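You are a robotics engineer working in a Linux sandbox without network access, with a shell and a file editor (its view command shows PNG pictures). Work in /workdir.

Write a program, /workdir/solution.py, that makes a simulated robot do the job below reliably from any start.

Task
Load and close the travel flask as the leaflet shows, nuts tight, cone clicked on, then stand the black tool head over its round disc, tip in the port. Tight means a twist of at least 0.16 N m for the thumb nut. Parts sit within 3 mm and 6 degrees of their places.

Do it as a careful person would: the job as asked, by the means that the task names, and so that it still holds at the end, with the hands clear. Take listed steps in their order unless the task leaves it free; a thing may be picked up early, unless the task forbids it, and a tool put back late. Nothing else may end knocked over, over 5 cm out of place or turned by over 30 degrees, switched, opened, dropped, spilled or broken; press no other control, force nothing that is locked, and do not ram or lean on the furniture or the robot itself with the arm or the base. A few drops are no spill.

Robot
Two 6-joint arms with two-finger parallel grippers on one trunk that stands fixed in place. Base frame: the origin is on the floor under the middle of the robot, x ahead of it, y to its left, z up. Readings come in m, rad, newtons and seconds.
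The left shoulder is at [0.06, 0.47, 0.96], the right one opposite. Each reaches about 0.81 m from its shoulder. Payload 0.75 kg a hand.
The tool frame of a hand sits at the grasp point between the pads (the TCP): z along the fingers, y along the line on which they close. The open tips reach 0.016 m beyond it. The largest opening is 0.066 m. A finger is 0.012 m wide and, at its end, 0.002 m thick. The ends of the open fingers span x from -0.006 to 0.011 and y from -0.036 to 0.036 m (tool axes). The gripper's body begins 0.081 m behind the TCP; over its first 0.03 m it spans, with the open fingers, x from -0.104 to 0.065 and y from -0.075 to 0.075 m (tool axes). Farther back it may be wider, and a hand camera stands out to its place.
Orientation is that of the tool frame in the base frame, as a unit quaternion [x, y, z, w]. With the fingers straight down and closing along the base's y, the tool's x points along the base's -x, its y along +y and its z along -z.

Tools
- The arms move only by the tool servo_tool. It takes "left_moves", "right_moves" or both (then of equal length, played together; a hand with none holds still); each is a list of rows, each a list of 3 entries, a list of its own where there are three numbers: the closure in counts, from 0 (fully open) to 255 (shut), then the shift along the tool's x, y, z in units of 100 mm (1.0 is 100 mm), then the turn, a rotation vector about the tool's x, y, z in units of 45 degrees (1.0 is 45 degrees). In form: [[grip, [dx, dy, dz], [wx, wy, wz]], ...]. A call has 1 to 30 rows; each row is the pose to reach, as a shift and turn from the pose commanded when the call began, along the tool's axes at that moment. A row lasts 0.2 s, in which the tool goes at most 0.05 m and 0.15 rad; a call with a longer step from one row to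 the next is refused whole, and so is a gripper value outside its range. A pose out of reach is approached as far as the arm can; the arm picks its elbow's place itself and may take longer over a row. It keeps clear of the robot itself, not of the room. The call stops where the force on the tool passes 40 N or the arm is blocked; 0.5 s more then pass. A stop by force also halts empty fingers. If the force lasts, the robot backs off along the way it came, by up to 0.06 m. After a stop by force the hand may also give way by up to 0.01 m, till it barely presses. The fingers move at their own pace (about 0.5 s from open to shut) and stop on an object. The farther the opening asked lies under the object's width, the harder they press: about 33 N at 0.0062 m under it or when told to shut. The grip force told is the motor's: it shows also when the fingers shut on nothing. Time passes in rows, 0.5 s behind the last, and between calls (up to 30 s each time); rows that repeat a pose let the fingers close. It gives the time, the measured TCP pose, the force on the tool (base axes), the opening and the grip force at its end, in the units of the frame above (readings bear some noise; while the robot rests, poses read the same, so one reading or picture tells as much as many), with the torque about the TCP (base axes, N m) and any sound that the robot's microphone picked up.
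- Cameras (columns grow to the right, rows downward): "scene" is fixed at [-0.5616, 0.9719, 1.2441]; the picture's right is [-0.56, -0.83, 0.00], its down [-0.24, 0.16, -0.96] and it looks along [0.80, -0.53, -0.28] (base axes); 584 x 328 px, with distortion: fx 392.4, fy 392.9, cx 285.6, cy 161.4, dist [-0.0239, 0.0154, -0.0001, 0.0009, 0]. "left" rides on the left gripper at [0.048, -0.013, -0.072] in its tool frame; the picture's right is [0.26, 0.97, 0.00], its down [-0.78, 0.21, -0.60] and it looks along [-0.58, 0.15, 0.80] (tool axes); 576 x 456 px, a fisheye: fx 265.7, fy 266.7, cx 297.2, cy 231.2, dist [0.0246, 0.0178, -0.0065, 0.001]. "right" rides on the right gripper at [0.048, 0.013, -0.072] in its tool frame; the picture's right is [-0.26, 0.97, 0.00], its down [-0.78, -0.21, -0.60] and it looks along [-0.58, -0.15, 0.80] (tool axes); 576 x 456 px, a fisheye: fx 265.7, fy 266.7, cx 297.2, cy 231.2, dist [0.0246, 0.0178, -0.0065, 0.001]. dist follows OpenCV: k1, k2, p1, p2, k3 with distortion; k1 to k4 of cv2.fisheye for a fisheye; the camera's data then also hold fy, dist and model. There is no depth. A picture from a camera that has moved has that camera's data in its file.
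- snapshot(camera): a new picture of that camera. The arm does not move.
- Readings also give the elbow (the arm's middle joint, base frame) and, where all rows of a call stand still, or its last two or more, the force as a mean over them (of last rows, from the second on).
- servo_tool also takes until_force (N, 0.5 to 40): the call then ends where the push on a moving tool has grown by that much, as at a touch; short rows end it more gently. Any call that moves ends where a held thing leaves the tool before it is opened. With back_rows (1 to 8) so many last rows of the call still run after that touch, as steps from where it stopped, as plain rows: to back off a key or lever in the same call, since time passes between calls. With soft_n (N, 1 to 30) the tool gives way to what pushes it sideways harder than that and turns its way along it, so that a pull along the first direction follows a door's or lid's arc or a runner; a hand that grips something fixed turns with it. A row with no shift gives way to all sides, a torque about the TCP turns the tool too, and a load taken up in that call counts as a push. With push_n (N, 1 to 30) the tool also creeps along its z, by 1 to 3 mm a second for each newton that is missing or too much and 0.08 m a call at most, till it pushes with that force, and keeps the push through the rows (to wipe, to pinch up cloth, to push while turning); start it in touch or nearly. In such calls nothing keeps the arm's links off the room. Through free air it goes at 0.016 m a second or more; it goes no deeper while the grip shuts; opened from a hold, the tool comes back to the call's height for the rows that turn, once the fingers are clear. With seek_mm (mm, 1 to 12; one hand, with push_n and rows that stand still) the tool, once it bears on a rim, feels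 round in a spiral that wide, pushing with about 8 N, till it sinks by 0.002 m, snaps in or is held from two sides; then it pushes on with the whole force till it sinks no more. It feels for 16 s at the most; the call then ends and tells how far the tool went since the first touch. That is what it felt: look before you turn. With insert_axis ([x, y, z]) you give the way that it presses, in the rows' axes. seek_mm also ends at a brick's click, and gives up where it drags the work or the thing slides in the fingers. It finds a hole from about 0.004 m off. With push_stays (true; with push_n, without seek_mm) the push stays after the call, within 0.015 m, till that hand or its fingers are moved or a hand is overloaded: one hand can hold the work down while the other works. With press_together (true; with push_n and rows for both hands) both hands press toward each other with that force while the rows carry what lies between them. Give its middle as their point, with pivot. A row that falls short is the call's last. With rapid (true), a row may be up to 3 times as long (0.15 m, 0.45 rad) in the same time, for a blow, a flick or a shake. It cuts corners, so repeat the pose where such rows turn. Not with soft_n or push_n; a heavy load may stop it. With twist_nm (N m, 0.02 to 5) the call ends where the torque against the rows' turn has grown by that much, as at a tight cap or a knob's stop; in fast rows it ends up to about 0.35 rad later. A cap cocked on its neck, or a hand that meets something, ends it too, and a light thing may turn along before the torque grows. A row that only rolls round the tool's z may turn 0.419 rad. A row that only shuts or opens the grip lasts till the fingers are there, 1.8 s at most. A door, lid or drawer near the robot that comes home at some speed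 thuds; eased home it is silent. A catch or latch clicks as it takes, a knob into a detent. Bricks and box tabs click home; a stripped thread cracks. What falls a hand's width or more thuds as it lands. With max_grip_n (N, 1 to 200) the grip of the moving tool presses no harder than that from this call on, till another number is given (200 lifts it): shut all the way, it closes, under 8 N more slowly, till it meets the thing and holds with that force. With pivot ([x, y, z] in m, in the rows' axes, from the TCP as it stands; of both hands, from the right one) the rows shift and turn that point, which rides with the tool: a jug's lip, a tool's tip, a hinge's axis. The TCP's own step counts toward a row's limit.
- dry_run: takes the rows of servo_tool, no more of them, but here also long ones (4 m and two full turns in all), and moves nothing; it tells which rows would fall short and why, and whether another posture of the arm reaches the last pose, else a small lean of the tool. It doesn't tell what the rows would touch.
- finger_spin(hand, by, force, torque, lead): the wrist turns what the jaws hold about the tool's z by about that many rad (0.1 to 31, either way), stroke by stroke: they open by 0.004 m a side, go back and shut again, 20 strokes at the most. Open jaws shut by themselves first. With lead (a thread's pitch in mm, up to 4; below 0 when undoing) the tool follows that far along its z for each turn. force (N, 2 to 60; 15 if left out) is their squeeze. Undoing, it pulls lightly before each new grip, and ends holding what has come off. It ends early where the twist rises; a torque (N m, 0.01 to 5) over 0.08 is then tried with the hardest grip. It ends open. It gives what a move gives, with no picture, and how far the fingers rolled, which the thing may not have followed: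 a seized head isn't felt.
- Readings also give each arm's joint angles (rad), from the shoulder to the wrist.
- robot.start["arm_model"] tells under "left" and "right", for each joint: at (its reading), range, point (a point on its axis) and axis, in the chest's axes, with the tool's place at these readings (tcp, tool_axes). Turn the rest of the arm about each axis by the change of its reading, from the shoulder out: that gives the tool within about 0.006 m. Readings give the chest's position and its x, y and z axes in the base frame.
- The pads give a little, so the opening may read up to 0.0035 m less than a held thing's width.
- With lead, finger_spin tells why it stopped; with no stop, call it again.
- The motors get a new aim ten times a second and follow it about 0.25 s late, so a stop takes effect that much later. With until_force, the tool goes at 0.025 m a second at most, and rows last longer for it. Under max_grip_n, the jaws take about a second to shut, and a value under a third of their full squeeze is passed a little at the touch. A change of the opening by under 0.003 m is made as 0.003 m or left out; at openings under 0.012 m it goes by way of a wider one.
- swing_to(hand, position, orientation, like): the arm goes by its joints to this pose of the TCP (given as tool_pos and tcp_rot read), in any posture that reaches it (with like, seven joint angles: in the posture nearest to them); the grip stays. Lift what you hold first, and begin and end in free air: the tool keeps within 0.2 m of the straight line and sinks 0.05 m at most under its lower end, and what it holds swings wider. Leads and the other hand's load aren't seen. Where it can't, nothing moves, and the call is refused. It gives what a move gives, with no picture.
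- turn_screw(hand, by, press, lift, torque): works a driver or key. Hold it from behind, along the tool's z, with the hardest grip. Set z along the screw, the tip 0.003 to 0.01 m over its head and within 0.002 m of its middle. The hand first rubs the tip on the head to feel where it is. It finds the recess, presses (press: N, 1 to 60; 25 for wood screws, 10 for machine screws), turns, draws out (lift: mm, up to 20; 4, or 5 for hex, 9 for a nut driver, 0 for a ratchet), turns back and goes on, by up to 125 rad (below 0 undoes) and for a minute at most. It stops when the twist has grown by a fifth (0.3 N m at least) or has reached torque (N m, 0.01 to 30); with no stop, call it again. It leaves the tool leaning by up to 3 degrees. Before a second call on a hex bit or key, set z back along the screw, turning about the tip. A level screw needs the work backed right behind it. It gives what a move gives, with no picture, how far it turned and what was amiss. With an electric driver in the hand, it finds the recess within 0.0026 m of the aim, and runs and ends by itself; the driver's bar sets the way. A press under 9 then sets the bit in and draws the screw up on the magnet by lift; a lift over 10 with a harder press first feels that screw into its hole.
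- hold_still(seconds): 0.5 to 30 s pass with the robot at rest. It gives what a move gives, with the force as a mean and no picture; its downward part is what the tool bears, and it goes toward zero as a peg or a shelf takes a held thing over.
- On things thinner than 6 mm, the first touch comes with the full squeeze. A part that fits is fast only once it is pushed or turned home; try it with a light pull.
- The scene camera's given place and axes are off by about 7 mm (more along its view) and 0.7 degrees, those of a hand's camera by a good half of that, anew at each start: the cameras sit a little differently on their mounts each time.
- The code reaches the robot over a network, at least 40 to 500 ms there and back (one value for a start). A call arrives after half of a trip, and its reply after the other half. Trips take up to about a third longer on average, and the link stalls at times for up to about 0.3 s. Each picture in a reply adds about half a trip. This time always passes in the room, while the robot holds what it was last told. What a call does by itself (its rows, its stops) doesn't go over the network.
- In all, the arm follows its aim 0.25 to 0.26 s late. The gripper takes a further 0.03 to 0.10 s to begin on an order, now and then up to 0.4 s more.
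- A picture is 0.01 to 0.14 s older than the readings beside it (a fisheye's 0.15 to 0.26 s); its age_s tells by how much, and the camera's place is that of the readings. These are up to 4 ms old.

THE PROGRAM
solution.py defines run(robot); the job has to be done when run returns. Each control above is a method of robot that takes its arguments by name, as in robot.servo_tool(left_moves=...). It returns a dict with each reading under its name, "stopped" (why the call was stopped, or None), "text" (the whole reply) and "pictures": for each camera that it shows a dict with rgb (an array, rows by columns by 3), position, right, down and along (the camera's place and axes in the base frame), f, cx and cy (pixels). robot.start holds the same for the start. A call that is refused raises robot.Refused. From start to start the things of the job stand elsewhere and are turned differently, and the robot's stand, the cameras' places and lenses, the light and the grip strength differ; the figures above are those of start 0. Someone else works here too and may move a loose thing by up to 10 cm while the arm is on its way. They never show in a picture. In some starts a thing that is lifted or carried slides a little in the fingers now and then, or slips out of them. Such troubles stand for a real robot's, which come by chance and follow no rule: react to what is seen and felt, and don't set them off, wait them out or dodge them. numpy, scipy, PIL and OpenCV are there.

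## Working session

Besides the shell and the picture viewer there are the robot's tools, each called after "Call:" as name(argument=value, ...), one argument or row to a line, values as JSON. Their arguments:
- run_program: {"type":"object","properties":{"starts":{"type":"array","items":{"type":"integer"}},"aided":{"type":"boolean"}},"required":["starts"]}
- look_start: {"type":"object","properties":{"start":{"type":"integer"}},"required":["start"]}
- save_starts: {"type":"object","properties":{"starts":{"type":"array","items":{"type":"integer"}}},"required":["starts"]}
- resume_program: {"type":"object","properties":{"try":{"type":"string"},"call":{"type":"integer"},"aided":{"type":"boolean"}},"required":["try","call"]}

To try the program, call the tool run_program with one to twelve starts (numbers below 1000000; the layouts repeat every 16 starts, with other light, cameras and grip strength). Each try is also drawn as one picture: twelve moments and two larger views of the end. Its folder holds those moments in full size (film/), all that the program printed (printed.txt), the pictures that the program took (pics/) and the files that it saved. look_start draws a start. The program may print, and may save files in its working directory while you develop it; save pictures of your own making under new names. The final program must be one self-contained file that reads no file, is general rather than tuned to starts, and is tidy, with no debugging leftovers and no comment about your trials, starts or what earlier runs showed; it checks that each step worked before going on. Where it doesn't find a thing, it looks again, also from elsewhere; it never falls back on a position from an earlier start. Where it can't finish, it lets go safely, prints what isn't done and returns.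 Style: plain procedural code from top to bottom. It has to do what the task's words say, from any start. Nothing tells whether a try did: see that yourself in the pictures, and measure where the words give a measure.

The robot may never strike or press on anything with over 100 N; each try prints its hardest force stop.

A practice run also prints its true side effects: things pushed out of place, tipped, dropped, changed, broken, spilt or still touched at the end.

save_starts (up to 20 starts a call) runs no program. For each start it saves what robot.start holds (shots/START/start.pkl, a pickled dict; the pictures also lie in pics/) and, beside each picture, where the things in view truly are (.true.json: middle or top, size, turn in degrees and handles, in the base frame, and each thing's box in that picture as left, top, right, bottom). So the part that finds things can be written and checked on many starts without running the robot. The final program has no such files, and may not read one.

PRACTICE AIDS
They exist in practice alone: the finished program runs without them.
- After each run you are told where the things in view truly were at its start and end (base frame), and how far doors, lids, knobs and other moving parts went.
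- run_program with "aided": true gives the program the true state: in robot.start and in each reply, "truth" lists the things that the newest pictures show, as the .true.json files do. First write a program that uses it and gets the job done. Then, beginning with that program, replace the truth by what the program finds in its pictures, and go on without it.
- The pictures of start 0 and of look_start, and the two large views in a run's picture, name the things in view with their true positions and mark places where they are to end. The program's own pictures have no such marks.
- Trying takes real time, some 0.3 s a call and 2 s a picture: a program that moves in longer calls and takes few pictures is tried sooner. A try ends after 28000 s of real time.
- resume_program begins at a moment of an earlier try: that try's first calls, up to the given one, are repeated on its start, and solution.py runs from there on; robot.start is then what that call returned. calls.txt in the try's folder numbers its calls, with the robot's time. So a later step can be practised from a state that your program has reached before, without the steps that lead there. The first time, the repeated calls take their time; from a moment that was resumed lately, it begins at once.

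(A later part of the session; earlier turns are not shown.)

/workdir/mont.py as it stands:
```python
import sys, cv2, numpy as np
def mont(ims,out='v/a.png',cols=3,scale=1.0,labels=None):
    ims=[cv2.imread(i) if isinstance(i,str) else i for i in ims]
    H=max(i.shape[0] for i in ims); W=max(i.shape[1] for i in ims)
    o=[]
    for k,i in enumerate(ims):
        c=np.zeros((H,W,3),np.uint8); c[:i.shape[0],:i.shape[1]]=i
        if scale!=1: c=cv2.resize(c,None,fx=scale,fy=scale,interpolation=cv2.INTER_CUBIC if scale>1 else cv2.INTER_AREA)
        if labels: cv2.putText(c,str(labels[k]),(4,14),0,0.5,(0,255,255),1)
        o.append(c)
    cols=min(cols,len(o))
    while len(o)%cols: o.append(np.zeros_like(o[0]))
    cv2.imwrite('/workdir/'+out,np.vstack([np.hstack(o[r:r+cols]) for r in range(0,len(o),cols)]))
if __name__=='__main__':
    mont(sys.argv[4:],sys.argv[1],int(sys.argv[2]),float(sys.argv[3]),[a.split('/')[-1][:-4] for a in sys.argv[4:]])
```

View /workdir/v/a.png

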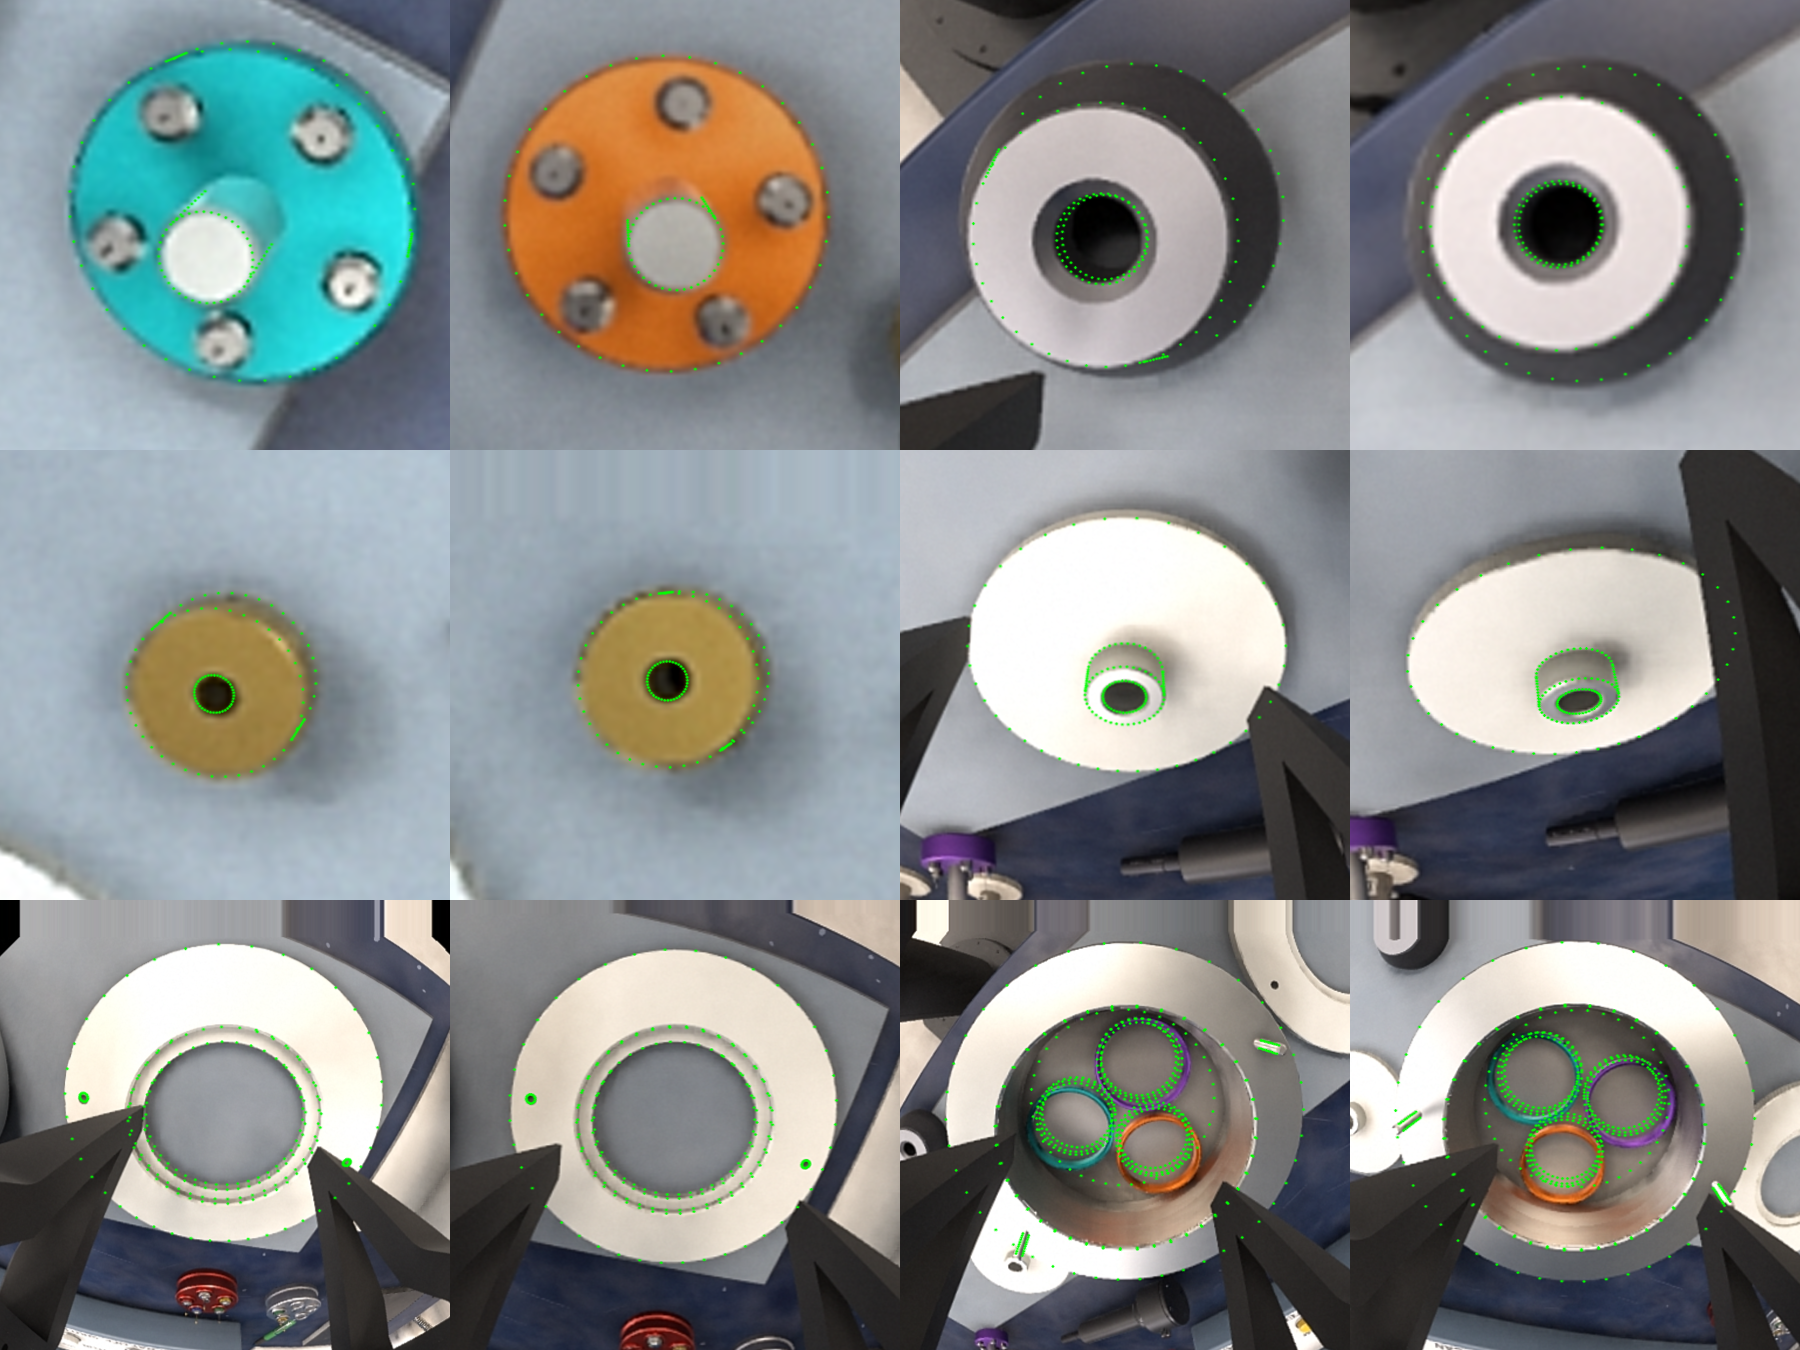

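```bash
cd /workdir && ls -la && wc -l *.py
```

```text
total 140
drwxr-xr-x  8 agent agent  4096 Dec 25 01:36 .
drwxr-xr-x 22 root  root   4096 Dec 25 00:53 ..
-rw-r--r--  1 agent agent 12922 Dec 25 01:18 T_005_start12.pkl
-rw-r--r--  1 agent agent 12922 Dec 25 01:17 T_005_start9.pkl
drwxr-xr-x  2 agent agent  4096 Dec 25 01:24 __pycache__
-rw-r--r--  1 agent agent  2077 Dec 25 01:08 exp_cal.py
-rw-r--r--  1 agent agent  1894 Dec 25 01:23 exp_fric.py
-rw-r--r--  1 agent agent  1943 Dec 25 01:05 geo.py
-rw-r--r--  1 agent agent  1799 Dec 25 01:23 kin.py
-rw-r--r--  1 agent agent  3450 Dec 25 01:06 m1.pkl
-rw-r--r--  1 agent agent  2119 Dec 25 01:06 m1.py
-rw-r--r--  1 agent agent  2393 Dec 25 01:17 m2.py
-rw-r--r--  1 agent agent  1950 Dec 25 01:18 m3.py
-rw-r--r--  1 agent agent  2004 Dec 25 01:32 m4.py
-rw-r--r--  1 agent agent  3995 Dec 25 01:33 m5.py
-rw-r--r--  1 agent agent  2090 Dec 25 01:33 m6.py
-rw-r--r--  1 agent agent  5230 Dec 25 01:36 m7.py
-rw-r--r--  1 agent agent  4868 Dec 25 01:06 meas.py
-rw-r--r--  1 agent agent   863 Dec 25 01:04 mont.py
drwxr-xr-x  2 agent agent  4096 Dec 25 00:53 pics
-rw-r--r--  1 agent agent   779 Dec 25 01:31 plot.py
drwxr-xr-x  7 agent agent  4096 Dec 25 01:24 runs
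drwxr-xr-x 22 agent agent  4096 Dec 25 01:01 shots
-rw-r--r--  1 agent agent    67 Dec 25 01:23 solution.py
drwxr-xr-x  3 agent agent  4096 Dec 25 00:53 start0
drwxr-xr-x  2 agent agent  4096 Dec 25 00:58 v
   35 exp_cal.py
   32 exp_fric.py
   43 geo.py
   30 kin.py
   36 m1.py
   40 m2.py
   26 m3.py
   33 m4.py
   62 m5.py
   34 m6.py
   66 m7.py
   87 meas.py
   15 mont.py
   11 plot.py
    2 solution.py
  552 total
```

```bash
cd /workdir && cat geo.py kin.py meas.py
```

```text
import numpy as np, cv2, pickle
from scipy.spatial.transform import Rotation as Rot
np.set_printoptions(precision=4,suppress=True,linewidth=200)
def pose(R=None,p=(0,0,0)):
    T=np.eye(4)
    if R is not None: T[:3,:3]=R
    T[:3,3]=p
    return T
def inv(T): return pose(T[:3,:3].T,-T[:3,:3].T@T[:3,3])
def rv(v): return cv2.Rodrigues(np.asarray(v,float))[0]
def logR(R): return Rot.from_matrix(R).as_rotvec()
def app(T,P): return np.asarray(P)@T[:3,:3].T+T[:3,3]
def nudge(x): return pose(rv(x[3:6]),x[:3])
def campose(p):
    R=np.array([p['right'],p['down'],p['along']]).T
    u,_,v=np.linalg.svd(R)
    return pose(u@v,p['position'])
def toolpose(r,h): return pose(Rot.from_quat(r[h+'_tcp_rot']).as_matrix(),r[h+'_tool_pos'])
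K=(265.7,266.7,297.2,231.2); D=(0.0246,0.0178,-0.0065,0.001)
def proj(Pc):
    r=np.hypot(Pc[...,0],Pc[...,1])+1e-12
    t=np.arctan2(r,Pc[...,2]); t2=t*t
    d=t*(1+t2*(D[0]+t2*(D[1]+t2*(D[2]+t2*D[3]))))/r
    return np.stack([K[0]*d*Pc[...,0]+K[2],K[1]*d*Pc[...,1]+K[3]],-1)
def rays(uv):
    uv=np.asarray(uv,float)
    x=(uv[...,0]-K[2])/K[0]; y=(uv[...,1]-K[3])/K[1]
    d=np.hypot(x,y)+1e-12; t=d.copy()
    for _ in range(12):
        t2=t*t
        t=d/(1+t2*(D[0]+t2*(D[1]+t2*(D[2]+t2*D[3]))))
    s=np.sin(t)/d
    return np.stack([x*s,y*s,np.cos(t)],-1)
def circle(c,r,n=72):
    a=np.arange(n)*2*np.pi/n
    return np.c_[c[0]+r*np.cos(a),c[1]+r*np.sin(a),np.full(n,c[2])], np.c_[-np.sin(a),np.cos(a),0*a]
def line(a,b,n=40):
    a=np.array(a,float);b=np.array(b,float); t=(np.arange(n)[:,None]+.5)/n
    return a+(b-a)*t, np.tile((b-a)/np.linalg.norm(b-a),(n,1))
def draw(im,T,P,col=(0,255,0),s=1,rad=1):
    for u in proj(app(inv(T),P)):
        if abs(u).max()<2000: cv2.circle(im,(int(round(((u[0]+.5)*s-.5)*16)),int(round(((u[1]+.5)*s-.5)*16))),int(rad*16),col,-1,cv2.LINE_AA,4)
def big(rgb,s): return cv2.resize(np.ascontiguousarray(rgb[...,::-1]),None,fx=s,fy=s,interpolation=cv2.INTER_CUBIC)
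from geo import *
JI=[0,1,3,4,5,6]
class Kin:
    def __init__(s,model,chest=(0,0,.96)):
        s.q0=np.array(model['at'])[JI]; s.pt=np.array(model['point'])[JI]+chest; a=np.array(model['axis'])[JI]; s.ax=a/np.linalg.norm(a,axis=1,keepdims=True)
        s.lim=np.array(model['range'])[JI]
        u,_,v=np.linalg.svd(np.array(model['tool_axes']).T); s.T0=pose(u@v,np.array(model['tcp'])+chest)
    def chain(s,q):
        T=np.eye(4); pts=[];axs=[]
        for i in range(6):
            pts.append(app(T,s.pt[i])); axs.append(T[:3,:3]@s.ax[i])
            R=rv(s.ax[i]*(q[i]-s.q0[i])); T=T@pose(R,s.pt[i]-R@s.pt[i])
        return T@s.T0,np.array(pts),np.array(axs)
    def fk(s,q): return s.chain(q)[0]
def tilted(yaw,tilt=0,az=0):
    return (Rot.from_rotvec(np.radians(tilt)*np.array([np.sin(np.radians(az)),-np.cos(np.radians(az)),0]))*Rot.from_euler('z',yaw,degrees=True)*Rot.from_quat([0,1,0,0])).as_matrix()
def ik(k,T,q):
    q=q.copy()
    for _ in range(30):
        A,p,a=k.chain(q); e=np.r_[T[:3,3]-A[:3,3],logR(T[:3,:3]@A[:3,:3].T)]
        J=np.vstack([np.cross(a,A[:3,3]-p).T,a.T]); q+=J.T@np.linalg.solve(J@J.T+1e-8*np.eye(6),e)
        if abs(e).max()<1e-7: break
    return q
def tau(k,q):
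    T,pts,axs=k.chain(q)
    ms=[(.8,(pts[1]+pts[2])/2,2),(.4,(pts[2]+pts[3])/2,3),(.4,(pts[3]+pts[4])/2,4),(.2,(pts[4]+pts[5])/2,5),(.7,app(T,[-.01,0,-.09]),6)]
    return np.array([sum(np.cross(c-pts[i],[0,0,-9.81*m])@axs[i] for m,c,n in ms if n>i) for i in range(6)])
def nominal(h):
    s=1 if h=='left' else -1
    return dict(at=[0]*7,point=[[.06,.47*s,-.048],[.06,.47*s,0],[0,0,0],[.11955,.47*s,.3],[.11955,.47*s,.5],[.11955,.47*s,.6],[.11955,.47*s,.7]],axis=[[0,0,-s],[0,1,0],[0,0,1],[0,1,0],[0,0,-s],[0,1,0],[0,0,-s]],range=[[0,0]]*7,tcp=[.11955,.47*s,.7997],tool_axes=np.eye(3))
from geo import *
from mont import mont
from scipy.optimize import least_squares
from scipy.ndimage import map_coordinates
def prep(rgb): return cv2.GaussianBlur(np.sqrt(rgb.astype(np.float32)/255),(0,0),0.7)
def profiles(img,uv,n,reach,step=0.5):
    d=np.arange(-reach,reach+1e-6,step)
    t=np.c_[-n[:,1],n[:,0]]
    acc=0
    for k in(-1,0,1):
        q=(uv[:,None]+n[:,None]*d[None,:,None]+k*t[:,None]).astype(np.float32)
        acc=acc+cv2.remap(img,q[...,0],q[...,1],cv2.INTER_LINEAR,borderMode=cv2.BORDER_REPLICATE)
    g=np.gradient(acc/3,step,axis=1)
    return d,g
def uvn(T,P,Tn):
    Ti=inv(T); uv=proj(app(Ti,P)); t=proj(app(Ti,P+1e-4*Tn))-uv
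    t/=np.linalg.norm(t,axis=1,keepdims=True)+1e-12
    return uv,np.c_[t[:,1],-t[:,0]]
def hidden(c,P,cyls):
    # cyls: (x,y,z0,z1,r) upright solid cylinders
    h=np.zeros(len(P),bool); d=c-P; L=np.linalg.norm(d,axis=1); d=d/L[:,None]
    for x,y,z0,z1,r in cyls:
        o=P[:,:2]-(x,y); a=(d[:,:2]**2).sum(1)+1e-12; b=(o*d[:,:2]).sum(1); q=b*b-a*((o*o).sum(1)-r*r)
        s=np.sqrt(np.maximum(q,0)); ta,tb=(z0-P[:,2])/d[:,2],(z1-P[:,2])/d[:,2]
        lo=np.maximum(np.maximum((-b-s)/a,np.minimum(ta,tb)),0.002); hi=np.minimum(np.minimum((-b+s)/a,np.maximum(ta,tb)),L)
        h|=(q>0)&(hi>lo)
    return h
def inmask(mask,uv):
    u=np.round(uv).astype(int); ok=(u[:,0]>3)&(u[:,0]<572)&(u[:,1]>3)&(u[:,1]<452)
    ok[ok]=mask[u[ok,1],u[ok,0]]
    return ok
def staticmask(rgbs):
    m=np.percentile(np.array([r.max(2) for r in rgbs]),85,axis=0)>75
    return cv2.erode(cv2.morphologyEx(m.astype(np.uint8),cv2.MORPH_OPEN,np.ones((5,5))),np.ones((9,9)))>0
def pick(img,uv,n,reach):
    d,g=profiles(img,uv,n,reach+1); s=np.linalg.norm(g,axis=2)
    w=s*np.exp(-.5*(d/reach)**2); pk=(s[:,1:-1]>=s[:,:-2])&(s[:,1:-1]>s[:,2:])
    k=np.argmax(w[:,1:-1]*pk,1)+1; i=np.arange(len(uv))
    a,b,c=s[i,k-1],s[i,k],s[i,k+1]
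    off=d[k]+.5*np.clip(.5*(a-c)/(a-2*b+c-1e-9),-1,1)
    return off,b*pk[i,k-1]
def coarse(img,T,P,Tn,sp=.008,sr=.05,reach=45,seed=0):
    rng=np.random.default_rng(seed)
    uv,n=uvn(T,P,Tn); d,g=profiles(img,uv,n,reach,1); s=np.minimum(np.linalg.norm(g,axis=2),.06)
    J=np.stack([((proj(app(inv(T@nudge(1e-5*e)),P))-uv)*n).sum(1)/1e-5 for e in np.eye(6)],1)
    sg=np.array([sp]*3+[sr]*3); mu=np.zeros(6); C=np.diag(sg**2); i=np.arange(len(P))
    for b in(5,4,3,2.5,2,1.5,1,1):
        S=cv2.GaussianBlur(s,(0,1),b)
        X=rng.multivariate_normal(mu,C,3000)
        sc=S[i,np.clip(np.round(X@J.T+reach).astype(int),0,len(d)-1)].mean(1)/.06-.002*((X/sg)**2).sum(1)
        top=X[np.argsort(-sc)[:60]]; mu=top.mean(0); C=np.cov(top.T)*1.5
    return T@nudge(mu)
def bundle(views,model,par,free,iters=6,reach=4,fixcam=False,verbose=True):
    # model(par,cam)-> dict name:(P,Tn,vis)
    for it in range(iters):
        obs=[]
        for v in views:
            M=model(par,v['T'][:3,3],v); P=np.vstack([m[0] for m in M.values()]); Tn=np.vstack([m[1] for m in M.values()]); vis=np.concatenate([m[2] for m in M.values()])
            nm=np.concatenate([[k]*len(m[0]) for k,m in M.items()])
            uv,n=uvn(v['T'],P,Tn); ok=vis&inmask(v['mask'],uv)
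            if ok.sum()==0: obs.append((ok,uv[ok],n[ok],nm[ok])); continue
            off,s=pick(v['img'],uv[ok],n[ok],reach if it<iters-2 else 2)
            g=s>.008; idx=np.where(ok)[0][g]
            obs.append((idx,uv[idx]+n[idx]*off[g,None],n[idx],nm[idx]))
        def res(v,o,p,x):
            M=model(p,v['T'][:3,3],v); P=np.vstack([m[0] for m in M.values()])[o[0]]
            return ((proj(app(inv(v['T']@nudge(x)),P))-o[1])*o[2]).sum(1)
        nf=len(free); N=nf+6*len(views); H=np.eye(N)*(1/.02**2); g=np.zeros(N); allr=[]
        for k,(v,o) in enumerate(zip(views,obs)):
            r=res(v,o,par,np.zeros(6)); J=np.zeros((len(r),N))
            for j,f in enumerate(free): J[:,j]=(res(v,o,{**par,f:par[f]+1e-5},np.zeros(6))-r)/1e-5
            if not fixcam:
              for j in range(6): J[:,nf+6*k+j]=(res(v,o,par,1e-5*np.eye(6)[j])-r)/1e-5
            c=max(.5,reach*.6**it); w=1/(1+(r/c)**2)**2/.3**2
            H+=J.T@(J*w[:,None]); g+=J.T@(w*r); allr.append(r); v['rms']=np.median(abs(r)) if len(r) else 0; v['n']=len(r); v['obs']=o; v['r']=r
        x=-np.linalg.solve(H,g)
        for j,f in enumerate(free): par[f]+=x[j]
        for k,v in enumerate(views): v['T']=v['T']@nudge(x[nf+6*k:nf+6*k+6])
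    if verbose:
        sd=np.sqrt(np.diag(np.linalg.inv(H)))
        print(' '.join(f'{f}={par[f]*1000:.2f}({sd[j]*1000:.2f})' for j,f in enumerate(free)))
        r=np.concatenate(allr); nm=np.concatenate([o[3] for o in obs])
        print(' '.join(f'{k}:{np.median(r[nm==k]):+.2f}/{np.median(abs(r[nm==k])):.2f}' for k in np.unique(nm)))
def overlay(v,model,par,s=1.5):
    im=big(v['rgb'],s)
    for k,(P,Tn,vis) in model(par,v['T'][:3,3],v).items(): draw(im,v['T'],P[vis],s=s,rad=.8)
    return im
```

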